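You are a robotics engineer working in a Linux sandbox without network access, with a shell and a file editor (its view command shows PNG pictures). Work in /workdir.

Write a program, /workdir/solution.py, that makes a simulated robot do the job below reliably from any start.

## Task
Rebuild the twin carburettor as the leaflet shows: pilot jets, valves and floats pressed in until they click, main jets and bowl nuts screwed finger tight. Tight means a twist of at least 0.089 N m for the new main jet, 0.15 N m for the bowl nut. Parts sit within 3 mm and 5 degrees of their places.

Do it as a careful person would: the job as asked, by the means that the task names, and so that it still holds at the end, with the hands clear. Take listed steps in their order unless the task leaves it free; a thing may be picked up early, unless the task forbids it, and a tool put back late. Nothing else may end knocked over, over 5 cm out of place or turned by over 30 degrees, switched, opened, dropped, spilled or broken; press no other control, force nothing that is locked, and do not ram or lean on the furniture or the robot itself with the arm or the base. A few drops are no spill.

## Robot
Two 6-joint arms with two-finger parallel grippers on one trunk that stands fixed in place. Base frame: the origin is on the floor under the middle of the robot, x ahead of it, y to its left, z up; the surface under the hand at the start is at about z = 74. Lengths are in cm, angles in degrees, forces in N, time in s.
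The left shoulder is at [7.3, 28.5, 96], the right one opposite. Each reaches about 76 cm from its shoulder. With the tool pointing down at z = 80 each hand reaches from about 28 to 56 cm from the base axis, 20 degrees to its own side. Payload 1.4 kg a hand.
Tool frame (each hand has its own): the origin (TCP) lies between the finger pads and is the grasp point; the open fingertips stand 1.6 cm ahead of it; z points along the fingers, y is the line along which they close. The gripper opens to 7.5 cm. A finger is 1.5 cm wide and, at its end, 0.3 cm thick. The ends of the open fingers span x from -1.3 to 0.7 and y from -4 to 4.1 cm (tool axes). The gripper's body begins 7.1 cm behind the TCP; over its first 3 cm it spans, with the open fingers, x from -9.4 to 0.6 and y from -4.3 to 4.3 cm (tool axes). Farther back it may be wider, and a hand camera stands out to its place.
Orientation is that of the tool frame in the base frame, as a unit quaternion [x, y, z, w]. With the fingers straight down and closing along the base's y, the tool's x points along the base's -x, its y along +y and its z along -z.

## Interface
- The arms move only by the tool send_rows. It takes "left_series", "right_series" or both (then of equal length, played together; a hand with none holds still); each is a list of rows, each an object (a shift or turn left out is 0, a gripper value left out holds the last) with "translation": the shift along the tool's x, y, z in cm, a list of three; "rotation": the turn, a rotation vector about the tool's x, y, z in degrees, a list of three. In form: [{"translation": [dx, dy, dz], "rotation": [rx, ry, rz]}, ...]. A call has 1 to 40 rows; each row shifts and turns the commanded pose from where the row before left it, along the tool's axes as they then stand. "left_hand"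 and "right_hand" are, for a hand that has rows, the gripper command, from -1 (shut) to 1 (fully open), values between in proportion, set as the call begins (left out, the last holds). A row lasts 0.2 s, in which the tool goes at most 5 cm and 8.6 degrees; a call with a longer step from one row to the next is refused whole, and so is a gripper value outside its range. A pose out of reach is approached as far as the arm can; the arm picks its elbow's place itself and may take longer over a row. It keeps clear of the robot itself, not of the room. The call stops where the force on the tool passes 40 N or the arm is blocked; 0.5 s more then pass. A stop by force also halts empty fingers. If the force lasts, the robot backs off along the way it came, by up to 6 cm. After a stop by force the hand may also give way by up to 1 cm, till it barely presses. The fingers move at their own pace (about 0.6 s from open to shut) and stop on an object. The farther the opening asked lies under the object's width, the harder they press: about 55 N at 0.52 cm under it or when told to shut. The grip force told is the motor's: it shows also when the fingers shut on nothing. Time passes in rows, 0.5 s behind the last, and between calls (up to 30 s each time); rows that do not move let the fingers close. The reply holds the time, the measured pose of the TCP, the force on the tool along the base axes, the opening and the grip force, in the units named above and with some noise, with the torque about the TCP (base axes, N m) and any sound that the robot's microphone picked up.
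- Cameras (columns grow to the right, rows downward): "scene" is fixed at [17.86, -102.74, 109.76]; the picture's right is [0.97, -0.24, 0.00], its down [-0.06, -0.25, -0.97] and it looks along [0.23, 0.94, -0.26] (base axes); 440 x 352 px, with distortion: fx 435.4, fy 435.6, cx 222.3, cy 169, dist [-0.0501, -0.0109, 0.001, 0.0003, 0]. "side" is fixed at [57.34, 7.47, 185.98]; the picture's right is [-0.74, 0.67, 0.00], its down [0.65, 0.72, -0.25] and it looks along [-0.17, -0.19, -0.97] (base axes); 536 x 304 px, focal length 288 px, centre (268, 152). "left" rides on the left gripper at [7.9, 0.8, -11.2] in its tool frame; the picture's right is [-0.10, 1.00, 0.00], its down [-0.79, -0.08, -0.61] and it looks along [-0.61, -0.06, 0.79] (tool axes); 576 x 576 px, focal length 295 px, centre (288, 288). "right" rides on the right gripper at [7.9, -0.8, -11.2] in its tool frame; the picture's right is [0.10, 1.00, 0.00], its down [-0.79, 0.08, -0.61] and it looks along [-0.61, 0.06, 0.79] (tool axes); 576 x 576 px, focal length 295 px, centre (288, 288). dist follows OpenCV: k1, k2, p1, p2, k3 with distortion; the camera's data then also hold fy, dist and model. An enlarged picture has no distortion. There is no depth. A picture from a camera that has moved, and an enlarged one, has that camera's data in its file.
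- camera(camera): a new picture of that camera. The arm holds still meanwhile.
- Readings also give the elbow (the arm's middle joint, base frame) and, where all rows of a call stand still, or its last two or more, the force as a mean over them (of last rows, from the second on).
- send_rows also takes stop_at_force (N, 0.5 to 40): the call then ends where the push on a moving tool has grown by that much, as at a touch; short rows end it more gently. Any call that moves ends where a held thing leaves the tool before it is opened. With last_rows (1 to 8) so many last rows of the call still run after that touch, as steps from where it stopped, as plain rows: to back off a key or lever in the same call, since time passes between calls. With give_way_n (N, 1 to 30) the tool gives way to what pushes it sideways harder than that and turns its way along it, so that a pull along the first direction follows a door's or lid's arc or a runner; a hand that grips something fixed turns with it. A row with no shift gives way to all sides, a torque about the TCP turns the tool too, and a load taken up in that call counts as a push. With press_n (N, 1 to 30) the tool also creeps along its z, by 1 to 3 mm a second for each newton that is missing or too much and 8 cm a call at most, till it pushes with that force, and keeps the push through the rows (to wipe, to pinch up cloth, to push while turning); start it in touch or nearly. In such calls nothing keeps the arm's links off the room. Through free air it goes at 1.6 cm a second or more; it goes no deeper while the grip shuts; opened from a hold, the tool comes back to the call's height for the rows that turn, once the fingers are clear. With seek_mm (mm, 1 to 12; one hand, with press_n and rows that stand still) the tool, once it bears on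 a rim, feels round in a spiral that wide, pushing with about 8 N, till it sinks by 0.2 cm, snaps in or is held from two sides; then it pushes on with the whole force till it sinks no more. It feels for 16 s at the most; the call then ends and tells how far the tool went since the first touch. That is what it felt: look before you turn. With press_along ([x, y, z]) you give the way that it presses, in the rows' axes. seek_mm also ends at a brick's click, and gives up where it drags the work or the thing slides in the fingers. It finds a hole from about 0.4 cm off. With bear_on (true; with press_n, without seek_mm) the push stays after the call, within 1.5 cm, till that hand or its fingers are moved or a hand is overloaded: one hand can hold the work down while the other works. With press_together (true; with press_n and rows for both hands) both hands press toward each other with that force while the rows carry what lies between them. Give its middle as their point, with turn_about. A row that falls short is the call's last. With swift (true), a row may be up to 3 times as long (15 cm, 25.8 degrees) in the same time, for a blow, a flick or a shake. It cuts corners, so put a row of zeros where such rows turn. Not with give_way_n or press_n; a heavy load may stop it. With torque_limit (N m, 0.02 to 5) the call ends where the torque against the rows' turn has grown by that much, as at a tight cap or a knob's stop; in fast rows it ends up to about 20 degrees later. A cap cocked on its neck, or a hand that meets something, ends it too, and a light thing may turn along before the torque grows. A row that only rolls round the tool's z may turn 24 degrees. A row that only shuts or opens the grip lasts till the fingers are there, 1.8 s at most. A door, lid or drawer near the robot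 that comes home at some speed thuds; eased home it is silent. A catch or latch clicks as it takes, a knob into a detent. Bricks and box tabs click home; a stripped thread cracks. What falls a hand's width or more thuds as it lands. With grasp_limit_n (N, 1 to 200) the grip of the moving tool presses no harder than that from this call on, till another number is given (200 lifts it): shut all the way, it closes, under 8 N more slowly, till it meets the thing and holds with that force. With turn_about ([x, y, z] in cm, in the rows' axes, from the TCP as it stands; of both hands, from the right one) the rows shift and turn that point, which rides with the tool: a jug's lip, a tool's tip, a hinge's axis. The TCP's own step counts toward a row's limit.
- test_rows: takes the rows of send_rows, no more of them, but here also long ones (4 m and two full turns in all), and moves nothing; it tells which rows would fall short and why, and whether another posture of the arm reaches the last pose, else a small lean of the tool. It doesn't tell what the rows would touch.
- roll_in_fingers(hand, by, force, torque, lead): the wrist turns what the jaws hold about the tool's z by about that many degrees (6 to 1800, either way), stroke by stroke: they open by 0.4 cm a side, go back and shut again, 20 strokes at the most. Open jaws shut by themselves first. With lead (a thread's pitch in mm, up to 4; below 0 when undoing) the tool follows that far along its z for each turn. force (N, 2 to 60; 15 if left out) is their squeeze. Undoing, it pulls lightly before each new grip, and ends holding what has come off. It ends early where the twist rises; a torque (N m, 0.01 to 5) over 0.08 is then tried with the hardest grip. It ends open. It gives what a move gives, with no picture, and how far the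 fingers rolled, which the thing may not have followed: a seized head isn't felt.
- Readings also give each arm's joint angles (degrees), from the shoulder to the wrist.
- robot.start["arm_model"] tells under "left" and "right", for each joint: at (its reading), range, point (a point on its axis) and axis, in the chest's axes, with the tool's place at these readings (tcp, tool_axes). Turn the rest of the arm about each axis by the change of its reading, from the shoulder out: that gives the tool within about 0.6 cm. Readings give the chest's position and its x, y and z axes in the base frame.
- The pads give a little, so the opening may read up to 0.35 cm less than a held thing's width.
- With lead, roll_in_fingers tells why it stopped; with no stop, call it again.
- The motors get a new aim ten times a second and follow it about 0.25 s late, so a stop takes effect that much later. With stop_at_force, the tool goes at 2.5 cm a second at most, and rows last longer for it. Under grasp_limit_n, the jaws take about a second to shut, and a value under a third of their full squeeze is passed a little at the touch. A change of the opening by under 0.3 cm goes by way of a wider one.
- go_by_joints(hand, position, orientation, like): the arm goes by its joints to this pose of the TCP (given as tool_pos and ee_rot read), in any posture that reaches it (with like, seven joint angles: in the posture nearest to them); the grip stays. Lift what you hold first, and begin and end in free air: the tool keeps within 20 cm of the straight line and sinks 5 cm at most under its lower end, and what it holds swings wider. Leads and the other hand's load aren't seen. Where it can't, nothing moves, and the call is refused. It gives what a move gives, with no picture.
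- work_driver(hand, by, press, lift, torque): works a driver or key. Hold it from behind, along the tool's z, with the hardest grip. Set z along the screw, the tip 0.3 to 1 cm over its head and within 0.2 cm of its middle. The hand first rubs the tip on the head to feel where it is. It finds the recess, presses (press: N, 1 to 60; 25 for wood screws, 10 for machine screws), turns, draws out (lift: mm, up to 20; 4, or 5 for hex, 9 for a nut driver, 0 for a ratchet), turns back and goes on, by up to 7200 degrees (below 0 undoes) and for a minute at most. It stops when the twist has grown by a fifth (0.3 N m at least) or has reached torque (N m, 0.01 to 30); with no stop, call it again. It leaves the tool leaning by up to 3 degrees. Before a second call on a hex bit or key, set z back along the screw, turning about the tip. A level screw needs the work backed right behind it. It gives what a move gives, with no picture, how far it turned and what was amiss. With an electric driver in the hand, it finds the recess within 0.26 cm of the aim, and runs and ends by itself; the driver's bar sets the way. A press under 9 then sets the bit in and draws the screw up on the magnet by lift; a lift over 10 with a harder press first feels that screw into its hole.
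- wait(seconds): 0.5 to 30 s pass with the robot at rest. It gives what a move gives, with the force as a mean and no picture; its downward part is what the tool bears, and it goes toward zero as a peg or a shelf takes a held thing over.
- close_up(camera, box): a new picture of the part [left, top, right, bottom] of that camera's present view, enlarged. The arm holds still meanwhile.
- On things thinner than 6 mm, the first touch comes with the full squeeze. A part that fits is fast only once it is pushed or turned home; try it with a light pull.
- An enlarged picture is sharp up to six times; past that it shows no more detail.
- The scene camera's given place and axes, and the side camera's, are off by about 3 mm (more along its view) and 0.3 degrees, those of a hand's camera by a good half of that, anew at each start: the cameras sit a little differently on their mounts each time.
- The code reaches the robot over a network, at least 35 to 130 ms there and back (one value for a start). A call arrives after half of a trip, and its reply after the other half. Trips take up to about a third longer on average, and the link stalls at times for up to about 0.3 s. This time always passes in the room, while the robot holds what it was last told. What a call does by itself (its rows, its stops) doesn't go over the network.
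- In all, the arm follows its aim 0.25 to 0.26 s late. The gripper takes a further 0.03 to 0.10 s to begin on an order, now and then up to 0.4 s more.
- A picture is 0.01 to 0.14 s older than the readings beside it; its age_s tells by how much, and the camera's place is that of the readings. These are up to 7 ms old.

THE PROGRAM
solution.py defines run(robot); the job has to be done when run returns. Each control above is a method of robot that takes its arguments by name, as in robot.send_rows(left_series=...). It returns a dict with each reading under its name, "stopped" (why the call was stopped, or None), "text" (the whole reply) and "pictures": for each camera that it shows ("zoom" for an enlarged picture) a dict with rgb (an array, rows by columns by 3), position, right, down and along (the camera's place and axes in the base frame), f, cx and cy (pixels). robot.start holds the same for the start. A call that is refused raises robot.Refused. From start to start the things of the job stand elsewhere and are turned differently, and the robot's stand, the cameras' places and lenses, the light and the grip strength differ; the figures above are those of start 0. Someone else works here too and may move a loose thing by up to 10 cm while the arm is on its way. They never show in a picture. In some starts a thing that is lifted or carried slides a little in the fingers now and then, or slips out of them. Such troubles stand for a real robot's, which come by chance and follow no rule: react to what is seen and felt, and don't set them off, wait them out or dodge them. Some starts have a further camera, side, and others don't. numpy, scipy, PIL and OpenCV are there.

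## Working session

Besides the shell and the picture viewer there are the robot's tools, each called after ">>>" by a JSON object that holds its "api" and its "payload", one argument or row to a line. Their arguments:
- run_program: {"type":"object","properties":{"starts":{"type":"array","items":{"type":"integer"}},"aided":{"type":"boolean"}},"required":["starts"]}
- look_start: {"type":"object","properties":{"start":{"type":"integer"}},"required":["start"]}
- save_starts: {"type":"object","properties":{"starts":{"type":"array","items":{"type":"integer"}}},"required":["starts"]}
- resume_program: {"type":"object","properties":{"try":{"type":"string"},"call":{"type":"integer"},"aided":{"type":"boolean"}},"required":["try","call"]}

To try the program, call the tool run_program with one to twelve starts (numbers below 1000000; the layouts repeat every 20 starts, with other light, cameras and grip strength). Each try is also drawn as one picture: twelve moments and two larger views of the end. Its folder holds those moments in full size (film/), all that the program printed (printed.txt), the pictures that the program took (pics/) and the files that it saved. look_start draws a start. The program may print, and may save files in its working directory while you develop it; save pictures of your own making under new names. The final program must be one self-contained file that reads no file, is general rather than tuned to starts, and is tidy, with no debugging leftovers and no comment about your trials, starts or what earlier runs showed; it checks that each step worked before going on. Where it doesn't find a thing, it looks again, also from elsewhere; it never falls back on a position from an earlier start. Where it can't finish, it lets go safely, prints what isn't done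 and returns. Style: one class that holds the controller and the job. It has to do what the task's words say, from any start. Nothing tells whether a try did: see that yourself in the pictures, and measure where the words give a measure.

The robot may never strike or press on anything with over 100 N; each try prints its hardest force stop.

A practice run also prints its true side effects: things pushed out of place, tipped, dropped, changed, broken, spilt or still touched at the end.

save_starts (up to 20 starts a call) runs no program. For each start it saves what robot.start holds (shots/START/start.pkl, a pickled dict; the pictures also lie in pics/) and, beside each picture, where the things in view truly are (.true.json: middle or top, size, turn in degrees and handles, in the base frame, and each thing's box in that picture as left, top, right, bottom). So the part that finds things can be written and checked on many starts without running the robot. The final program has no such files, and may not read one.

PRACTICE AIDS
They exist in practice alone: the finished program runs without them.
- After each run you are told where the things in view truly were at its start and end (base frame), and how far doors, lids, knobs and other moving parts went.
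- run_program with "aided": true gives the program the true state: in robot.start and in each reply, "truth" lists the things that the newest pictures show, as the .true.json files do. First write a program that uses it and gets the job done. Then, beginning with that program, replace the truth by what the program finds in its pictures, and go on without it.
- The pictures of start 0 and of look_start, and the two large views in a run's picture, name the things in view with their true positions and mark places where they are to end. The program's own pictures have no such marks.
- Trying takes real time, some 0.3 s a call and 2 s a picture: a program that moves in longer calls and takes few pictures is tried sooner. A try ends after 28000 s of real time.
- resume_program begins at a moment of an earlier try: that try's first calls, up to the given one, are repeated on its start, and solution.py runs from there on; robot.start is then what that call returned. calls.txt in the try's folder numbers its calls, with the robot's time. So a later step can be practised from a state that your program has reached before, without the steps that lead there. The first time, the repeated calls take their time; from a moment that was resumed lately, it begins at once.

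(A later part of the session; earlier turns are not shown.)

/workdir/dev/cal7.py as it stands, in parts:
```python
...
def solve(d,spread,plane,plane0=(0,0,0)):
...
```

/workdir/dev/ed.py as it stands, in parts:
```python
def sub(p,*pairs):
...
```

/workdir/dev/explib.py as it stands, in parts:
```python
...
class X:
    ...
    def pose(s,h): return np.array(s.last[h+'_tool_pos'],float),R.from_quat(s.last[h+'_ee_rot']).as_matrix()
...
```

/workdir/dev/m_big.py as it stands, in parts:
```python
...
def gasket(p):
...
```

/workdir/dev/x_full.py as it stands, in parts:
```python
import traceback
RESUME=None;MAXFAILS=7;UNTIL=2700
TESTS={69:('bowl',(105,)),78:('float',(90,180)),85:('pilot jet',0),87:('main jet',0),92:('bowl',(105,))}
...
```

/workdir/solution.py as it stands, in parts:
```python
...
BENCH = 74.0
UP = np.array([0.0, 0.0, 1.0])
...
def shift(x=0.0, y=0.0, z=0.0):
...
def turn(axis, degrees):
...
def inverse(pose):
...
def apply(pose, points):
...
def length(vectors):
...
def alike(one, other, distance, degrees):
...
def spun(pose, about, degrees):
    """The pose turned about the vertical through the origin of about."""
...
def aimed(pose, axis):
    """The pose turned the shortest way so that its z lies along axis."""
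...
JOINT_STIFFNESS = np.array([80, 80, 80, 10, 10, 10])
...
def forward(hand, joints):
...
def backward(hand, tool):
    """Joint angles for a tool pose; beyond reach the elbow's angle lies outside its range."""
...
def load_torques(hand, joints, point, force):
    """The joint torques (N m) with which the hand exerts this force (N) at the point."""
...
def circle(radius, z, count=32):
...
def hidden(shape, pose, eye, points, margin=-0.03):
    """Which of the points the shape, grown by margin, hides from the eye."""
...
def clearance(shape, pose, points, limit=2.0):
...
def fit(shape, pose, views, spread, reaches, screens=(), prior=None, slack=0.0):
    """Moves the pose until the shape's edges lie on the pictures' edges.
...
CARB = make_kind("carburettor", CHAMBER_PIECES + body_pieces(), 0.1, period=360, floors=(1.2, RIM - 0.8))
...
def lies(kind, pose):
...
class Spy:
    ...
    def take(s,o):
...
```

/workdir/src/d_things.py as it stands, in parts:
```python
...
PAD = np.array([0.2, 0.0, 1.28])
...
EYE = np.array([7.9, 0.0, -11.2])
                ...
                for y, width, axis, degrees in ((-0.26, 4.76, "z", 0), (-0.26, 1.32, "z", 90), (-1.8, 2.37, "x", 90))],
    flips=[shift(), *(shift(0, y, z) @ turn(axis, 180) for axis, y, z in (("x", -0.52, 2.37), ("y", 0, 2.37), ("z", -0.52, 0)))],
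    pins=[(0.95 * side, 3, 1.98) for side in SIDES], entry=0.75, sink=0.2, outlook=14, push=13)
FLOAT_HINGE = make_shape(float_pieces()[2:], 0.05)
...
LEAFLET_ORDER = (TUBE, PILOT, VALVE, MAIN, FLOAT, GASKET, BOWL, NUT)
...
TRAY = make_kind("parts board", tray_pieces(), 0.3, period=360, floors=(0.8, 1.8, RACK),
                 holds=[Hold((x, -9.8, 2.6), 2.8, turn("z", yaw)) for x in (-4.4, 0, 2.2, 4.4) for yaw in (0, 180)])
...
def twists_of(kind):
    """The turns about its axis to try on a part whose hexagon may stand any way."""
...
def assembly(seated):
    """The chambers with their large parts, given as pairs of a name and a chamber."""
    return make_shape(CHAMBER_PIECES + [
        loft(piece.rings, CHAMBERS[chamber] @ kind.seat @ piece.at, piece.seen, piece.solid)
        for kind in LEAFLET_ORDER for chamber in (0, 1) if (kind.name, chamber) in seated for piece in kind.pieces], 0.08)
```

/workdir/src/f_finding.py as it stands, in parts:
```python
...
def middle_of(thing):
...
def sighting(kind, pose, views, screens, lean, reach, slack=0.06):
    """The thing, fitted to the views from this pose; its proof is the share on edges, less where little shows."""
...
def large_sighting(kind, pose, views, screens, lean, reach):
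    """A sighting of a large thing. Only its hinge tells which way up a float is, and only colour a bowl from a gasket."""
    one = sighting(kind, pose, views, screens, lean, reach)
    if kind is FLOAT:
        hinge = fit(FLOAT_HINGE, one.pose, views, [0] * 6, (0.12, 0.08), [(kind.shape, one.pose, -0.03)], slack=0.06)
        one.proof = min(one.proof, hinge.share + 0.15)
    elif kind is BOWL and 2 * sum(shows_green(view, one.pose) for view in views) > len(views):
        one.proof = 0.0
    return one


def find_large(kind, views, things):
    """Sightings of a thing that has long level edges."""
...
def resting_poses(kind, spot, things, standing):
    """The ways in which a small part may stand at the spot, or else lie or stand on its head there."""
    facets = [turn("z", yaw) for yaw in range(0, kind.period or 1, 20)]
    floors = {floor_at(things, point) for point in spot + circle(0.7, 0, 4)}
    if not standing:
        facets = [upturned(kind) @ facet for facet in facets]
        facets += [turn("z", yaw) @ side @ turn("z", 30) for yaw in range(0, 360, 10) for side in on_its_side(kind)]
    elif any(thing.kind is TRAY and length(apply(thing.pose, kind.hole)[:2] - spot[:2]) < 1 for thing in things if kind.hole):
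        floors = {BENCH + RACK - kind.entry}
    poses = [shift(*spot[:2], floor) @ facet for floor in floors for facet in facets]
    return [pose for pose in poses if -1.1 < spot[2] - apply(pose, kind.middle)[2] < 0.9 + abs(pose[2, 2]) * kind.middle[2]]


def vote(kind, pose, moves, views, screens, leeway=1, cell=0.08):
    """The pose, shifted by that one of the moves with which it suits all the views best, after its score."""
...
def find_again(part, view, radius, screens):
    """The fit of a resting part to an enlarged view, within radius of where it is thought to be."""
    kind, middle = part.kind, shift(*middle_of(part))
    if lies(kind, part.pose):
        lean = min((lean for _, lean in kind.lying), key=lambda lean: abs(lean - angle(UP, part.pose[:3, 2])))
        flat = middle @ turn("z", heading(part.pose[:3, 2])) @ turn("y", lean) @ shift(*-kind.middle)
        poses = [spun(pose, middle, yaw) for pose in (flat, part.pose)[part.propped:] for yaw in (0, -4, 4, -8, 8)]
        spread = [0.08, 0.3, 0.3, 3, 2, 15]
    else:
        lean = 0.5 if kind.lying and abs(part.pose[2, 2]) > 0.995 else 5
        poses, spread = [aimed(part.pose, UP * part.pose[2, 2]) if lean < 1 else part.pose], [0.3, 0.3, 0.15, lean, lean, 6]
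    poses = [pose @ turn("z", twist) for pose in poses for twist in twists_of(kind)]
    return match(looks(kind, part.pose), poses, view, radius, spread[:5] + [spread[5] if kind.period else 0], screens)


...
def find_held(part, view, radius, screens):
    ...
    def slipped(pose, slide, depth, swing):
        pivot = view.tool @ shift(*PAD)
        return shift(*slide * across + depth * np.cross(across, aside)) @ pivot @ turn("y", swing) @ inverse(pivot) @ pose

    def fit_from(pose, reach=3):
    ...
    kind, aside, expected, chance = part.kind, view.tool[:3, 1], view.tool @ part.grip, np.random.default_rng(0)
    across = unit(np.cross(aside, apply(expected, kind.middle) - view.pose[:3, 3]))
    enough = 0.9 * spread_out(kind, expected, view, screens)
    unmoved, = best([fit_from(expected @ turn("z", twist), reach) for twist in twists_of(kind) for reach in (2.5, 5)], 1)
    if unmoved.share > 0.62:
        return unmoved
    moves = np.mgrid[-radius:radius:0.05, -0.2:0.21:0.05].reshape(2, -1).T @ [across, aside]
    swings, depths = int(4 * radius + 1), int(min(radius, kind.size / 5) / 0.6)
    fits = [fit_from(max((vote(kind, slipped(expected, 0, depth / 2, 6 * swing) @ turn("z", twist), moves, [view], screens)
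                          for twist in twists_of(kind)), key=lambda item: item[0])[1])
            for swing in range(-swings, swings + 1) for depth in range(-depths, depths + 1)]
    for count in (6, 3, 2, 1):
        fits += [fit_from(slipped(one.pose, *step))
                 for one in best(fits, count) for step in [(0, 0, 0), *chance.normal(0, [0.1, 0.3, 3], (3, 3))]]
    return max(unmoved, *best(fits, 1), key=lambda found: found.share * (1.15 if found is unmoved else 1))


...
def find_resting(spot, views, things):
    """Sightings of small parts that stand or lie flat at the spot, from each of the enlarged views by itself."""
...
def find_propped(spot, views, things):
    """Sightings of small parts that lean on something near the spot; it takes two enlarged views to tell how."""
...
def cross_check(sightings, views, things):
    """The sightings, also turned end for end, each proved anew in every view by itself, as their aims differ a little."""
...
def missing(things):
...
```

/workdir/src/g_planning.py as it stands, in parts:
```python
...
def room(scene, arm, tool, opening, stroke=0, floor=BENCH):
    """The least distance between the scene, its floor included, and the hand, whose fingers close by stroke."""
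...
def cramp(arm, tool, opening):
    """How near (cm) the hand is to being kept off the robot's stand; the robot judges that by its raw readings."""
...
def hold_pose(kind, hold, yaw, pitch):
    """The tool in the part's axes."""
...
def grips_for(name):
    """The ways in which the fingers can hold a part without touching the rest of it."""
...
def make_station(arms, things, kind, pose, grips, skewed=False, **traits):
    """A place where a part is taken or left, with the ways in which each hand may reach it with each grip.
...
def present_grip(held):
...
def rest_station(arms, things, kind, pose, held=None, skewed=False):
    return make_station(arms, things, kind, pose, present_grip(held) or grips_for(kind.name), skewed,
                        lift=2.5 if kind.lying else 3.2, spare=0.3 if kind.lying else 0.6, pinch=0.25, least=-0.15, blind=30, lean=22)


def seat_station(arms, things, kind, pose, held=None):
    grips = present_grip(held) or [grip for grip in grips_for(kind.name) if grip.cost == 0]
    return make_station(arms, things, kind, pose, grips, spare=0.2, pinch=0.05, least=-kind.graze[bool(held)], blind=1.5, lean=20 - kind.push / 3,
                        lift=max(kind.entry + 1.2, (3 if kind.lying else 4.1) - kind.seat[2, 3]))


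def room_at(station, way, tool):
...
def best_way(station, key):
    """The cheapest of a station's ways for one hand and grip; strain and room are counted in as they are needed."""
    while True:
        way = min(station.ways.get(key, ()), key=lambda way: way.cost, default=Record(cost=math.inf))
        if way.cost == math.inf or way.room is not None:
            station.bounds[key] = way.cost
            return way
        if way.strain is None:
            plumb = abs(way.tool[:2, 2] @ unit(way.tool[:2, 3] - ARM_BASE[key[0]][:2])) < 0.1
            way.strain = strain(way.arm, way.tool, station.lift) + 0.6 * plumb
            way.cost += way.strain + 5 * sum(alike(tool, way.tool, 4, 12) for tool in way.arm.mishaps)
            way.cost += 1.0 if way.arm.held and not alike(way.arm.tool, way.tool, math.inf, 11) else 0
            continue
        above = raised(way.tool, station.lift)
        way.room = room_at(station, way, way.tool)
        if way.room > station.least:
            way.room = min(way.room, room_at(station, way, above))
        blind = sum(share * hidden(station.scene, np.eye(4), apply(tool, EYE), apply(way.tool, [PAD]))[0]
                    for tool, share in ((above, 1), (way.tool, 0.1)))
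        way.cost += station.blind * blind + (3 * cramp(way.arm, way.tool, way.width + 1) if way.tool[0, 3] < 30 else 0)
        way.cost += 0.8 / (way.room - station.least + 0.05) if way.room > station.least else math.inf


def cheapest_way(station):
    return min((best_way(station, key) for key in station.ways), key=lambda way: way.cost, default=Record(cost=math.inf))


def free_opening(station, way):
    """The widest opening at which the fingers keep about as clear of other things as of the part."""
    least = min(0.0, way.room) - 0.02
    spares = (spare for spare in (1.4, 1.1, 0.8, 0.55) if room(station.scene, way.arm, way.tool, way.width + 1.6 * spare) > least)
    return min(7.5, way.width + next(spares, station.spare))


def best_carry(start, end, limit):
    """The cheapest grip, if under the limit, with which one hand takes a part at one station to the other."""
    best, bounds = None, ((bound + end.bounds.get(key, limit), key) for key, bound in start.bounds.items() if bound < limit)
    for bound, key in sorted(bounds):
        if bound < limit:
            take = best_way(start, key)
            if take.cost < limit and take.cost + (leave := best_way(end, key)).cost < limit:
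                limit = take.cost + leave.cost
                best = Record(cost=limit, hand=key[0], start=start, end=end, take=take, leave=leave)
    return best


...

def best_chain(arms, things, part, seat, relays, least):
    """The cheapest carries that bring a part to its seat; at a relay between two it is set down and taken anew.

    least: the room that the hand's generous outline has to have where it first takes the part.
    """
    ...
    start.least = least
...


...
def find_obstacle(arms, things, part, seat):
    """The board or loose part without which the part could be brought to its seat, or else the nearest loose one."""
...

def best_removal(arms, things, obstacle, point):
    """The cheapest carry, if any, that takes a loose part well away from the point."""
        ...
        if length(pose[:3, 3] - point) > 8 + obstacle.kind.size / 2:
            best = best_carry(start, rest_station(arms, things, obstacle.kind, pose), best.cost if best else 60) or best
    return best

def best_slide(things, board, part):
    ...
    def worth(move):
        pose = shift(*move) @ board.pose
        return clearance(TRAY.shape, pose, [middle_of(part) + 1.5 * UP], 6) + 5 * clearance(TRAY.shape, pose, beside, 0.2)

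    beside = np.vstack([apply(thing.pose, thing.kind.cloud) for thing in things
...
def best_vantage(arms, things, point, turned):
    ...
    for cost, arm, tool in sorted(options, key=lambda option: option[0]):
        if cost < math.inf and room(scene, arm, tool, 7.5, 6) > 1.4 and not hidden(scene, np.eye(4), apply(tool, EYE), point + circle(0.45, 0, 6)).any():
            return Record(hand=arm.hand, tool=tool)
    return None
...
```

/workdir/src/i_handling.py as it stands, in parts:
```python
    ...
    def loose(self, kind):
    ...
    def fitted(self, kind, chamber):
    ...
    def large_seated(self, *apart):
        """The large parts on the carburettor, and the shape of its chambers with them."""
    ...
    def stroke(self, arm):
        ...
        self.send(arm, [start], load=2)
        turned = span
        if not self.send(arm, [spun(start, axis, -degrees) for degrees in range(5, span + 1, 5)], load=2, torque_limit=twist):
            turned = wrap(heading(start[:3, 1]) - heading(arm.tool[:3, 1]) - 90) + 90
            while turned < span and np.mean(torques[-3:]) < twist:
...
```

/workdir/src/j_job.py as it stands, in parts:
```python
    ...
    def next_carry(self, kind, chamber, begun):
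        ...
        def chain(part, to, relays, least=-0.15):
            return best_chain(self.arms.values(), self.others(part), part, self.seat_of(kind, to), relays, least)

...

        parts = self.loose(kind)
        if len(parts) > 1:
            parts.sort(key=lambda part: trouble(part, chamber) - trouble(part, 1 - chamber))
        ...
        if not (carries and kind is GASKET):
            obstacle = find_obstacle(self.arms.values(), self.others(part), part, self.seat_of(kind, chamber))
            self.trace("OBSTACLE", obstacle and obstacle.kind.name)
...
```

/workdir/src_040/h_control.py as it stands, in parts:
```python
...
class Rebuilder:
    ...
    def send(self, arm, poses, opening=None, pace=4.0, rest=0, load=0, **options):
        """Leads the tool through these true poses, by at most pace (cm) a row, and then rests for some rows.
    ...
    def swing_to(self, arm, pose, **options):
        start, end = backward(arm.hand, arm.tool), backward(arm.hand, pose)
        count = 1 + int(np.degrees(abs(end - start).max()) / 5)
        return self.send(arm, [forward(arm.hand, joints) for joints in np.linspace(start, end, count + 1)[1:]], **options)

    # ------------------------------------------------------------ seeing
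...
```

```bash
cd /workdir && cat dev/smoke.py dev/lint.py dev/t_find.py | head -80; python dev/build.py && python dev/lint.py; awk 'length>120{print FILENAME": "FNR": "length}' solution.py
```

```text
# offline smoke test: fake robot that follows its rows; survey replaced by a saved one, fits accept the expected pose
exec(open('/workdir/dev/off.py').read())
S=int(sys.argv[1]);MAXFAILS=3;JOINT_DRAG=JOINT_DRAG*0;dragged=lambda *a:np.zeros(6)
class Fake:
    class Refused(Exception): pass
    def __init__(s):
        s.start=pickle.load(open('/workdir/shots/%d/start.pkl'%S,'rb'));s.start.pop('truth',0);s.o={k:v for k,v in s.start.items() if k!='pictures'};s.turned=0
    def send_rows(s,**k):
        o=dict(s.o,stopped=None,text='')
        for h in HANDS:
            if h+'_series' not in k: continue
            T=shift(*o[h+'_tool_pos']);T[:3,:3]=Rotation.from_quat(o[h+'_ee_rot']).as_matrix();arm=R.arms[h]
            for r in k[h+'_series']: T=nudged(T,r['translation']+r['rotation'])
            if arm.held and arm.held.chamber is None:
                P=true_tool(h,arm.trim,backward(h,T),arm.swing)@arm.held.grip;low=apply(P,arm.held.kind.cloud)[:,2].min()-floor_at(R.things,P[:3,3])
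                if low<0 and T[2,3]<o[h+'_tool_pos'][2]: T=raised(T,-low)
            o[h+'_tool_pos'],o[h+'_ee_rot']=T[:3,3],Rotation.from_matrix(T[:3,:3]).as_quat()
            if h+'_hand' in k: o[h+'_opening']=max((k[h+'_hand']+1)*3.75,getattr(s,'width',0)-.1)
            if arm.held and arm.held.kind.push and len(k[h+'_series'])>3 and not any(k[h+'_series'][-3]['translation']): o['text']='heard: snap'
            o[h+'_ft_torque']=[0,0,1]
            if 'torque_limit' in k:
                s.turned+=1
                if s.turned%4>1: o.update({'stopped':'torque grew',h+'_tool_pos':s.o[h+'_tool_pos'],h+'_ee_rot':s.o[h+'_ee_rot']})
        s.o=o;return o
    def close_up(s,camera,box): raise Exception('no pictures')
class Smoke(Dev):
    def trace(s,*a):
        if a[0] in('SETBACK','FOUND') or len(sys.argv)>2: print(*a)
    def show(s,tag,*a):
        if tag=='plan': print(a[0].kind.name[:8],*['[%s %.0f/%.2f>%.0f/%.2f c%.0f]'%(k.hand[0],lean(k.take.tool),k.take.room,lean(k.leave.tool),k.leave.room,k.cost) for k in a[1]],end='; ',flush=True)
    def save(s,*a): pass
    def survey(s,x): return survey(S).views
    def look(s,arm,point,width):
        v=s.placed(Record(hand=arm.hand,rgb=np.zeros((576,576,3),np.uint8)+np.uint8([9,99,9]),f=295,cache={},swing=arm.swing,centre=np.array([288,288]),opening=arm.opening,joints=arm.joints));return v
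    def inspect(s,spot):
        for n,p in pickle.load(open('/workdir/dev/found/all%d.p'%S,'rb'))[0]:
            if KINDS[n].lying and p[2,2]<.7: admit([Record(kind=KINDS[n],pose=p,chamber=None,done=False,propped=False,proof=1)],[],s.things,.5)
def match(shape,poses,*a): return Record(pose=poses[0],share=.7,length=99)
def find_held(part,view,*a): return Record(pose=view.tool@part.grip,share=.7,length=99)
def log(*a): pass
R=Smoke(Spy(Fake()));R.done=[];g=R.grasp
def grasp(arm,part,w,f): R.robot.r.width=w;g(arm,part,w,f)
R.grasp=grasp;R.rebuild();print(S,R.robot.n,'calls',time.process_time())
import ast,builtins,sys,symtable,re
s=open('solution.py').read();t=symtable.symtable(s,'s','exec');G={x.get_name() for x in t.get_symbols() if x.is_assigned() or x.is_imported() or x.is_namespace()}|set(dir(builtins))
def walk(t):
    for x in t.get_symbols():
        if x.is_global() and x.is_referenced() and x.get_name() not in G: print('undefined',x.get_name(),'in',t.get_name())
    for c in t.get_children(): walk(c)
walk(t)
for n in sorted(set(re.findall(r'def (\w+)',s))|set(re.findall(r'^([A-Z_]+) =',s,re.M))):
    if len(re.findall(r'\b%s\b'%n,s))<2: print('unused',n)
for n in set(re.findall(r'self\.(\w+)\(',s)):
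    if 'def %s('%n not in s: print('no method',n)
exec(open('/workdir/dev/off.py').read())
def aligned(S,things):
    A=[];B=[]
    for g in things:
        if g.kind.name in('gasket','bowl','float'):
            A.append(min((t['centre'] for t in S.truth if NAMES.get(t['name']) is g.kind),key=lambda c:length(c-middle_of(g)))[:2]);B.append(middle_of(g)[:2])
    M=cv2.estimateAffinePartial2D(np.array(A),np.array(B))[0]
    return [Record(kind=NAMES[t['name']],c=np.r_[M@np.r_[t['centre'][:2],1],t['centre'][2]],tilt=t['tilt'],yaw=t['yaw']) for t in S.truth if t['name'] in NAMES and t['name']!='twin carburettor']
for s in map(int,sys.argv[1:]):
    S=survey(s);things=[Record(kind=STAND,pose=np.eye(4),chamber=None)];t=time.time();[prepare(v) for v in S.views];P=find_things(S.views,things);T=aligned(S,things)
    o='%d %.0fs missing %s; min %s;'%(s,time.time()-t,[k.name for k in missing(things)],' '.join('%.0f'%(100*min([t.proof for t in things if t.kind is k]+[1])) for k in LEAFLET_ORDER))
    for t in things[5:]:
        if t.kind is not NUT and not any(g.kind is t.kind and length(g.c-middle_of(t))<.6 for g in T): o+=' extra %s %s %.2f;'%(t.kind.name,middle_of(t).round(),t.proof)
    for g in T:
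        if not any(g.kind is t.kind and length(g.c-middle_of(t))<.6 for t in things): o+=' LOST %s rank %s;'%(g.kind.name,[i for i,p in enumerate(P) if length((p-g.c)[:2])<1.6])
    print(o,resource.getrusage(0).ru_maxrss//1024,flush=True)
    pickle.dump([(t.kind.name,t.pose) for t in things],open('/workdir/dev/found/%d.p'%s,'wb'))
2387 lines
unused __init__
solution.py: 670: 129
solution.py: 745: 122
solution.py: 782: 121
solution.py: 831: 121
solution.py: 969: 122
solution.py: 1020: 126
solution.py: 1023: 124
solution.py: 1083: 124
solution.py: 1099: 122
solution.py: 1113: 121
solution.py: 1118: 123
solution.py: 1238: 122
solution.py: 1372: 122
solution.py: 1380: 121
solution.py: 1420: 134
solution.py: 1425: 146
solution.py: 1457: 121
solution.py: 1463: 130
solution.py: 1469: 124
solution.py: 1496: 124
solution.py: 1579: 122
solution.py: 1601: 153
solution.py: 1713: 123
solution.py: 1739: 122
solution.py: 1777: 123
solution.py: 1847: 121
solution.py: 1857: 129
solution.py: 1868: 122
solution.py: 1884: 128
solution.py: 1996: 121
solution.py: 2030: 123
solution.py: 2221: 121
solution.py: 2228: 126
solution.py: 2279: 122
solution.py: 2370: 124
```

```bash
cd /workdir && python - <<'E'
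exec(open('/workdir/dev/ed.py').read())
sub('src/d_things.py',
('''    flips=[shift(), *(shift(0, y, z) @ turn(axis, 180) for axis, y, z in (("x", -0.52, 2.37), ("y", 0, 2.37), ("z", -0.52, 0)))],
''','''    flips=[shift(), *(shift(0, -0.26, 1.185) @ turn(axis, 180) @ shift(0, 0.26, -1.185) for axis in "xyz")],
'''),
('''        for kind in LEAFLET_ORDER for chamber in (0, 1) if (kind.name, chamber) in seated for piece in kind.pieces], 0.08)''',
'''        for kind in LEAFLET_ORDER for chamber in (0, 1) if (kind.name, chamber) in seated
        for piece in kind.pieces], 0.08)'''))
sub('src/f_finding.py',
('''    """A sighting of a large thing. Only its hinge tells which way up a float is, and only colour a bowl from a gasket."""''',
'''    """A large thing's sighting. Only its hinge tells which way up a float is; only colour, a bowl from a gasket."""'''),
('''    elif any(thing.kind is TRAY and length(apply(thing.pose, kind.hole)[:2] - spot[:2]) < 1 for thing in things if kind.hole):
''','''    elif kind.hole and any(length(apply(one.pose, kind.hole)[:2] - spot[:2]) < 1 for one in things if one.kind is TRAY):
'''),
('''    return [pose for pose in poses if -1.1 < spot[2] - apply(pose, kind.middle)[2] < 0.9 + abs(pose[2, 2]) * kind.middle[2]]
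''','''    return [pose for pose in poses
            if -1.1 < spot[2] - apply(pose, kind.middle)[2] < 0.9 + abs(pose[2, 2]) * kind.middle[2]]
'''),
('''        poses, spread = [aimed(part.pose, UP * part.pose[2, 2]) if lean < 1 else part.pose], [0.3, 0.3, 0.15, lean, lean, 6]
''','''        poses = [aimed(part.pose, UP * part.pose[2, 2]) if lean < 1 else part.pose]
        spread = [0.3, 0.3, 0.15, lean, lean, 6]
'''),
('''        pivot = view.tool @ shift(*PAD)
        return shift(*slide * across + depth * np.cross(across, aside)) @ pivot @ turn("y", swing) @ inverse(pivot) @ pose
''','''        pivot, move = view.tool @ shift(*PAD), slide * across + depth * np.cross(across, aside)
        return shift(*move) @ pivot @ turn("y", swing) @ inverse(pivot) @ pose
'''),
('''    fits = [fit_from(max((vote(kind, slipped(expected, 0, depth / 2, 6 * swing) @ turn("z", twist), moves, [view], screens)
                          for twist in twists_of(kind)), key=lambda item: item[0])[1])
            for swing in range(-swings, swings + 1) for depth in range(-depths, depths + 1)]
''','''    poses = [slipped(expected, 0, depth / 2, 6 * swing)
             for swing in range(-swings, swings + 1) for depth in range(-depths, depths + 1)]
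    fits = [fit_from(max((vote(kind, pose @ turn("z", twist), moves, [view], screens) for twist in twists_of(kind)),
                         key=lambda item: item[0])[1]) for pose in poses]
'''))
sub('src/g_planning.py',
('''    return make_station(arms, things, kind, pose, present_grip(held) or grips_for(kind.name), skewed,
                        lift=2.5 if kind.lying else 3.2, spare=0.3 if kind.lying else 0.6, pinch=0.25, least=-0.15, blind=30, lean=22)
''','''    lift, spare = (2.5, 0.3) if kind.lying else (3.2, 0.6)
    return make_station(arms, things, kind, pose, present_grip(held) or grips_for(kind.name), skewed,
                        lift=lift, spare=spare, pinch=0.25, least=-0.15, blind=30, lean=22)
'''),
('''    return make_station(arms, things, kind, pose, grips, spare=0.2, pinch=0.05, least=-kind.graze[bool(held)], blind=1.5, lean=20 - kind.push / 3,
                        lift=max(kind.entry + 1.2, (3 if kind.lying else 4.1) - kind.seat[2, 3]))
''','''    lift = max(kind.entry + 1.2, (3 if kind.lying else 4.1) - kind.seat[2, 3])
    return make_station(arms, things, kind, pose, grips, lift=lift, spare=0.2, pinch=0.05,
                        least=-kind.graze[bool(held)], blind=1.5, lean=20 - kind.push / 3)
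'''),
('''        way.cost += station.blind * blind + (3 * cramp(way.arm, way.tool, way.width + 1) if way.tool[0, 3] < 30 else 0)
''','''        way.cost += station.blind * blind + (3 * cramp(way.arm, way.tool, way.width + 1) if way.tool[0, 3] < 30 else 0)
'''),
('''    return min((best_way(station, key) for key in station.ways), key=lambda way: way.cost, default=Record(cost=math.inf))
''','''    ways = (best_way(station, key) for key in station.ways)
    return min(ways, key=lambda way: way.cost, default=Record(cost=math.inf))
'''),
('''    spares = (spare for spare in (1.4, 1.1, 0.8, 0.55) if room(station.scene, way.arm, way.tool, way.width + 1.6 * spare) > least)
''','''    spares = (spare for spare in (1.4, 1.1, 0.8, 0.55)
              if room(station.scene, way.arm, way.tool, way.width + 1.6 * spare) > least)
'''),
('''    best, bounds = None, ((bound + end.bounds.get(key, limit), key) for key, bound in start.bounds.items() if bound < limit)
''','''    bounds = ((bound + end.bounds.get(key, limit), key) for key, bound in start.bounds.items() if bound < limit)
    best = None
'''),
('''            best = best_carry(start, rest_station(arms, things, obstacle.kind, pose), best.cost if best else 60) or best
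''','''            best = best_carry(start, rest_station(arms, things, obstacle.kind, pose), best.cost if best else 60) or best
'''),
('''        pose = shift(*move) @ board.pose
        return clearance(TRAY.shape, pose, [middle_of(part) + 1.5 * UP], 6) + 5 * clearance(TRAY.shape, pose, beside, 0.2)
''','''        pose, point = shift(*move) @ board.pose, middle_of(part) + 1.5 * UP
        return clearance(TRAY.shape, pose, [point], 6) + 5 * clearance(TRAY.shape, pose, beside, 0.2)
'''),
('''        if cost < math.inf and room(scene, arm, tool, 7.5, 6) > 1.4 and not hidden(scene, np.eye(4), apply(tool, EYE), point + circle(0.45, 0, 6)).any():
''','''        if (cost < math.inf and room(scene, arm, tool, 7.5, 6) > 1.4
                and not hidden(scene, np.eye(4), apply(tool, EYE), point + circle(0.45, 0, 6)).any()):
'''))
E
python dev/build.py; awk 'length>120{print FNR": "$0}' solution.py
```

```text
2397 lines
783:     spots, marks = cv2.SIFT_create(500, contrastThreshold=0.008).detectAndCompute(grey, cv2.erode(free, np.ones((9, 9))))
832:             step = -np.linalg.solve(weighted @ rates.T + np.diag(stiffness), weighted @ now.ravel() + stiffness * values)
1116:     unmoved, = best([fit_from(expected @ turn("z", twist), reach) for twist in twists_of(kind) for reach in (2.5, 5)], 1)
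1242:     """The sightings, also turned end for end, each proved anew in every view by itself, as their aims differ a little."""
1376:     grips = [Record(tool=hold_pose(kind, hold, 0, pitch), pivot=shift(*hold.point), width=hold.width, cost=cost, leeway=0)
1384:     """The turns of a grip round the part, each with its cost. A skewed one leaves it to the fingers to set it square."""
1505:         poses += [shift(*spot[:2], floor) @ one for one in turns if floor < BENCH + 1 or kind.lying and not lies(kind, one)]
1723:                 command += load_torques(arm.hand, backward(arm.hand, pose), apply(pose, PAD), -load * UP) / JOINT_STIFFNESS
1749:         return self.send(arm, [forward(arm.hand, joints) for joints in np.linspace(start, end, count + 1)[1:]], **options)
1787:                 shifts.append(fit(tips, np.eye(4), pair, [0.2] * 3 + [0] * 3, (0.5, 0.4, 0.3, 0.2, 0.1, 0.05)).pose[:3, 3])
1857:         """Looks over the bench for the things of the job, and then closely at doubtful spots for those still missing."""
1867:             found = [one for one in find_large(Record(**{**vars(CARB), "shape": self.large_seated()[1]}), views, self.things[:1])
1878:         nooks = [apply(self.carb.pose @ at, (x, y, -0.3)) for at in CHAMBERS for x in (-1.7, 1.7) for y in (-2.2, 0, 2.2)]
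1894:         found = cross_check(find_resting(spot, views, self.things) + find_propped(spot, views, self.things), views, self.things)
2006:         if not alike(planned, part.pose, 0.7, 10) or room_at(station, take, part.pose @ hold) < min(0, take.room - 0.15):
2040:         """Opens the fingers and draws them up. Where they jam, it tries other openings, and at last lifts the part out."""
2231:         The joints' friction sets the stop by torque off early, so the last degrees are made in steps, each read at rest.
2238:         if not self.send(arm, [spun(start, axis, -degrees) for degrees in range(5, span + 1, 5)], load=2, torque_limit=twist):
2289:             elif carry := obstacle and best_removal(self.arms.values(), self.others(obstacle), obstacle, middle_of(part)):
2380:         return [step for step in itertools.product(LEAFLET_ORDER, (0, 1)) if not getattr(self.fitted(*step), "done", False)]
```

```bash
cd /workdir && python - <<'E'
exec(open('/workdir/dev/ed.py').read())
sub('src/e_calibration.py',
('''    spots, marks = cv2.SIFT_create(500, contrastThreshold=0.008).detectAndCompute(grey, cv2.erode(free, np.ones((9, 9))))
''','''    finder = cv2.SIFT_create(500, contrastThreshold=0.008)
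    spots, marks = finder.detectAndCompute(grey, cv2.erode(free, np.ones((9, 9))))
'''),
('''            step = -np.linalg.solve(weighted @ rates.T + np.diag(stiffness), weighted @ now.ravel() + stiffness * values)
''','''            step = -np.linalg.solve(weighted @ rates.T + np.diag(stiffness),
                                    weighted @ now.ravel() + stiffness * values)
'''))
sub('src/f_finding.py',
('''    unmoved, = best([fit_from(expected @ turn("z", twist), reach) for twist in twists_of(kind) for reach in (2.5, 5)], 1)
''','''    fits = [fit_from(expected @ turn("z", twist), reach) for twist in twists_of(kind) for reach in (2.5, 5)]
    unmoved = best(fits, 1)[0]
'''),
('''"""The sightings, also turned end for end, each proved anew in every view by itself, as their aims differ a little."""''',
'''"""The sightings, also turned end for end, each proved anew in every view by itself, as their aims differ."""'''))
sub('src/g_planning.py',
('''    grips = [Record(tool=hold_pose(kind, hold, 0, pitch), pivot=shift(*hold.point), width=hold.width, cost=cost, leeway=0)
             for hold, cost in holds for pitch in pitches]
''','''    grips = [Record(tool=hold_pose(kind, hold, 0, pitch), pivot=shift(*hold.point), width=hold.width, cost=cost,
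                    leeway=0) for hold, cost in holds for pitch in pitches]
'''),
('''"""The turns of a grip round the part, each with its cost. A skewed one leaves it to the fingers to set it square."""''',
'''"""The turns of a grip round the part, each with its cost. After a skewed one the fingers set the part square."""'''),
('''        poses += [shift(*spot[:2], floor) @ one for one in turns if floor < BENCH + 1 or kind.lying and not lies(kind, one)]
''','''        poses += [shift(*spot[:2], floor) @ one for one in turns
                  if floor < BENCH + 1 or kind.lying and not lies(kind, one)]
'''))
sub('src/h_control.py',
('''                command += load_torques(arm.hand, backward(arm.hand, pose), apply(pose, PAD), -load * UP) / JOINT_STIFFNESS
''','''                torques = load_torques(arm.hand, backward(arm.hand, pose), apply(pose, PAD), -load * UP)
                command += torques / JOINT_STIFFNESS
'''),
('''        count = 1 + int(np.degrees(abs(end - start).max()) / 5)
        return self.send(arm, [forward(arm.hand, joints) for joints in np.linspace(start, end, count + 1)[1:]], **options)
''','''        stages = np.linspace(start, end, 2 + int(np.degrees(abs(end - start).max()) / 5))[1:]
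        return self.send(arm, [forward(arm.hand, joints) for joints in stages], **options)
'''),
('''                shifts.append(fit(tips, np.eye(4), pair, [0.2] * 3 + [0] * 3, (0.5, 0.4, 0.3, 0.2, 0.1, 0.05)).pose[:3, 3])
''','''                found = fit(tips, np.eye(4), pair, [0.2] * 3 + [0] * 3, (0.5, 0.4, 0.3, 0.2, 0.1, 0.05))
                shifts.append(found.pose[:3, 3])
'''))
sub('src/i_handling.py',
('''"""Looks over the bench for the things of the job, and then closely at doubtful spots for those still missing."""''',
'''"""Looks over the bench for the things of the job, and closely at doubtful spots for those still missing."""'''),
('''            found = [one for one in find_large(Record(**{**vars(CARB), "shape": self.large_seated()[1]}), views, self.things[:1])
''','''            as_built = Record(**{**vars(CARB), "shape": self.large_seated()[1]})
            found = [one for one in find_large(as_built, views, self.things[:1])
'''),
('''        nooks = [apply(self.carb.pose @ at, (x, y, -0.3)) for at in CHAMBERS for x in (-1.7, 1.7) for y in (-2.2, 0, 2.2)]
''','''        nooks = [apply(self.carb.pose @ at, (x, y, -0.3))
                 for at in CHAMBERS for x in (-1.7, 1.7) for y in (-2.2, 0, 2.2)]
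'''),
('''        found = cross_check(find_resting(spot, views, self.things) + find_propped(spot, views, self.things), views, self.things)
''','''        found = find_resting(spot, views, self.things) + find_propped(spot, views, self.things)
        found = cross_check(found, views, self.things)
'''),
('''        if not alike(planned, part.pose, 0.7, 10) or room_at(station, take, part.pose @ hold) < min(0, take.room - 0.15):
''','''        cramped = room_at(station, take, part.pose @ hold) < min(0, take.room - 0.15)
        if cramped or not alike(planned, part.pose, 0.7, 10):
'''),
('''"""Opens the fingers and draws them up. Where they jam, it tries other openings, and at last lifts the part out."""''',
'''"""Opens the fingers and draws them up. Where they jam, it tries other openings and then lifts the part out."""'''),
('''The joints' friction sets the stop by torque off early, so the last degrees are made in steps, each read at rest.''',
'''Friction sets the stop by torque off early, so the last degrees are made in steps, each read at rest.'''),
('''        turned = span
        if not self.send(arm, [spun(start, axis, -degrees) for degrees in range(5, span + 1, 5)], load=2, torque_limit=twist):
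''','''        turned, poses = span, [spun(start, axis, -degrees) for degrees in range(5, span + 1, 5)]
        if not self.send(arm, poses, load=2, torque_limit=twist):
'''))
sub('src/j_job.py',
('''            obstacle = find_obstacle(self.arms.values(), self''','''            obstacle = find_obstacle(arms, self'''),
('best_removal(self.arms.values(), ','best_removal(arms, '),
('best_chain(self.arms.values(), ','best_chain(arms, '),
('''        parts = self.loose(kind)
''','''        arms, parts = self.arms.values(), self.loose(kind)
'''),
('''        return [step for step in itertools.product(LEAFLET_ORDER, (0, 1)) if not getattr(self.fitted(*step), "done", False)]
''','''        steps = itertools.product(LEAFLET_ORDER, (0, 1))
        return [step for step in steps if not getattr(self.fitted(*step), "done", False)]
'''))
E
python dev/build.py; python dev/lint.py; awk 'length>120{print FNR": "$0}' solution.py; (for s in 4 19 6; do python dev/smoke.py $s; done > /tmp/a.txt 2>&1 &); for s in 0 14 11; do python dev/smoke.py $s; done 2>&1 | cut -c1-900; sleep 30; cut -c1-900 /tmp/a.txt
```

```text
2408 lines
unused __init__
FOUND [] []
emulsion [r 10/1.50>10/0.10 c5]; emulsion [r 10/1.50>10/0.10 c4]; pilot je [l 30/1.14>30/0.20 c7]; pilot je [r 10/1.38>10/0.22 c4]; float va [r 15/0.98>15/0.05 c8]; float va [r 10/0.89>10/0.07 c6]; main jet [r 30/0.20>30/0.07 c8]; main jet [r 10/0.20>10/0.13 c6]; float [l 29/0.84>30/0.16 c11]; float [r 10/0.96>10/0.24 c6]; gasket [l 30/0.65>30/-0.03 c11]; gasket [r 10/0.77>10/-0.03 c8]; bowl [l 35/1.24>35/0.33 c8]; bowl [r 11/1.32>10/0.41 c5]; bowl nut [l 30/1.50>30/0.24 c6]; bowl nut [r 20/1.50>20/0.26 c4]; The carburettor is rebuilt.
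0 411 calls 117.071726277
FOUND [] []
emulsion [r 20/1.31>20/0.04 c6]; emulsion [l 10/1.50>10/0.10 c4]; pilot je [l 30/1.39>30/0.20 c7]; pilot je [l 10/1.23>10/0.24 c4]; float va [r 22/1.01>23/0.06 c8]; float va [l 5/1.11>5/0.11 c7]; main jet [r 20/0.19>20/0.07 c8]; main jet [l 10/0.19>10/0.13 c6]; float [r 10/1.06>10/1.01 c3] [r 20/0.95>20/0.17 c6]; float [r 20/1.50>20/0.17 c5]; float [r 20/0.93>20/0.95 c3] [l 10/1.01>10/0.25 c4]; float [l 11/1.50>10/0.25 c3]; gasket [r 20/0.67>20/-0.03 c9]; gasket [l 10/0.74>10/-0.03 c8]; bowl [r 21/1.28>20/0.37 c6]; bowl [l 5/1.19>10/0.41 c6]; bowl nut [r 30/1.50>30/0.24 c6]; bowl nut [l 20/1.50>20/0.26 c4]; The carburettor is rebuilt.
14 439 calls 115.015594933
FOUND ['float valve'] [[39.0, -9.3, 75.4], [50.7, 36.0, 74.6], [30.9, -49.8, 74.6], [53.1, 37.2, 74.6], [37.2, -1.5, 75.4], [62.1, 21.3, 74.6], [39.0, -20.7, 75.4], [19.5, 40.2, 74.6]]
emulsion [l -10/1.50>-10/0.09 c7]; emulsion [r 10/1.50>10/0.10 c4]; pilot je [r 10/1.45>10/0.20 c4]; pilot je [r 10/1.50>10/0.13 c4]; float va [r 10/0.71>10/0.07 c7]; float va [r 40/0.12>-50/0.49 c21] [r 10/1.09>10/0.07 c6]; float va [r 10/1.50>10/0.07 c6]; main jet [l 20/0.08>20/0.07 c8]; main jet [r 0/0.18>0/0.20 c7]; float [l 10/1.19>20/0.19 c7]; float [r 10/0.86>10/0.24 c5]; gasket [l 20/0.66>20/-0.03 c9]; gasket [r 10/0.70>10/-0.03 c8]; bowl [l 20/1.23>20/0.37 c6]; bowl [r 10/1.31>10/0.41 c5]; bowl nut [r 10/1.50>10/0.28 c4]; bowl nut [r 10/1.50>10/0.28 c4]; The carburettor is rebuilt.
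11 419 calls 203.756265535
FOUND ['pilot jet'] [[29.7, -12.3, 75.8], [18.9, 12.3, 76.2], [47.1, 39.6, 74.6], [41.7, -4.8, 74.6], [49.8, -57.6, 74.6], [46.5, -59.1, 74.6], [53.4, -17.4, 74.6], [23.1, 3.3, 74.6]]
emulsion [r 10/1.50>10/0.10 c4]; emulsion [r -30/0.77>-30/-0.02 c13]; pilot je [r 20/0.29>20/0.22 c6]; FOUND [] []
pilot je [r 10/0.19>10/0.20 c5]; float va [l 5/1.10>5/0.11 c7]; float va [r 5/1.09>5/0.11 c7]; main jet [l -10/0.13>-10/0.13 c8]; main jet [r -10/0.13>-10/0.13 c8]; float [l -0/0.24>0/0.33 c6]; float [r -0/1.27>10/0.24 c6]; gasket [l 10/0.73>10/-0.03 c8]; gasket [r 10/0.73>10/-0.03 c8]; bowl [l 10/1.32>10/0.41 c5]; bowl [r 10/1.23>10/0.41 c5]; bowl nut [l 10/0.50>10/0.28 c4]; bowl nut [r 10/1.50>10/0.28 c3]; The carburettor is rebuilt.
4 413 calls 162.489484261
FOUND ['bowl nut', 'float valve', 'pilot jet', 'emulsion tube'] [[41.1, -17.4, 74.6], [47.1, -50.7, 75.4], [43.5, 30.6, 74.6], [47.4, -53.1, 74.6], [50.4, 30.6, 74.6], [65.1, 40.5, 74.6], [45.9, -16.5, 75.8], [39.9, 13.5, 76.2]]
emulsion [r 1/0.25>1/0.26 c6] [r 51/0.12>-35/-0.04 c17]; emulsion [r 51/0.96>-35/-0.04 c15]; emulsion [l 20/1.50>20/0.05 c6]; pilot je [r 10/1.19>10/0.25 c3]; pilot je [l -5/0.19>15/0.12 c7] [r 50/0.12>-40/0.18 c20]; pilot je [l -25/0.47>65/0.71 c15] [r 20/0.85>20/0.19 c6]; pilot je [r 20/1.50>20/0.19 c5]; float va [r 5/0.43>5/0.11 c7]; float va [l 45/0.12>45/0.12 c17] [l -25/0.09>65/0.76 c14] [l 23/1.06>23/0.06 c8]; float va [l -25/1.12>65/0.76 c11] [l 23/1.06>23/0.06 c8]; float va [l 23/1.50>23/0.06 c8]; main jet [r 10/0.29>10/0.13 c5]; main jet [l 30/0.11>30/0.07 c9]; float [r 11/1.01>10/0.23 c4]; float [l 11/0.98>10/1.01 c3] [l 20/0.95>20/0.17 c6]; float [l 20/1.50>20/0.17 c5]; gasket [r 20/0.76>20/-0.03 c9]; gasket [l 20/0.68>20/-0.03 c10]; bowl [r 10/0.81>10/0.41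 c6]; bowl [l 23/1.28>30/0.34 c7]; bowl nut [r -21/0.49>65/0.26 c14]; bowl nut [l 30/1.50>30/0.24 c6]; The carburettor is
19 490 calls 278.221359005
```

```bash
cd /workdir && tail -2 /tmp/a.txt | cut -c1-200; pgrep -f smoke; sed -i 's/^TESTS=.*/TESTS={}/; s/MAXFAILS=7;UNTIL=2700/MAXFAILS=9;UNTIL=3200/' dev/x_full.py && python dev/build.py dev/x_full.py && python dev/lint.py; rm -rf src_042; cp -r src src_042; rm -f /tmp/all_*.py
```

```text
emulsion [r 1/0.25>1/0.26 c6] [r 51/0.12>-35/-0.04 c17]; emulsion [r 51/0.96>-35/-0.04 c15]; emulsion [l 20/1.50>20/0.05 c6]; pilot je [r 10/1.19>10/0.25 c3]; pilot je [l -5/0.19>15/0.12 c7] [r 50/0.1
19 490 calls 278.221359005
16079
2561 lines
unused __getattr__
unused from_truth
unused yaw_of
```

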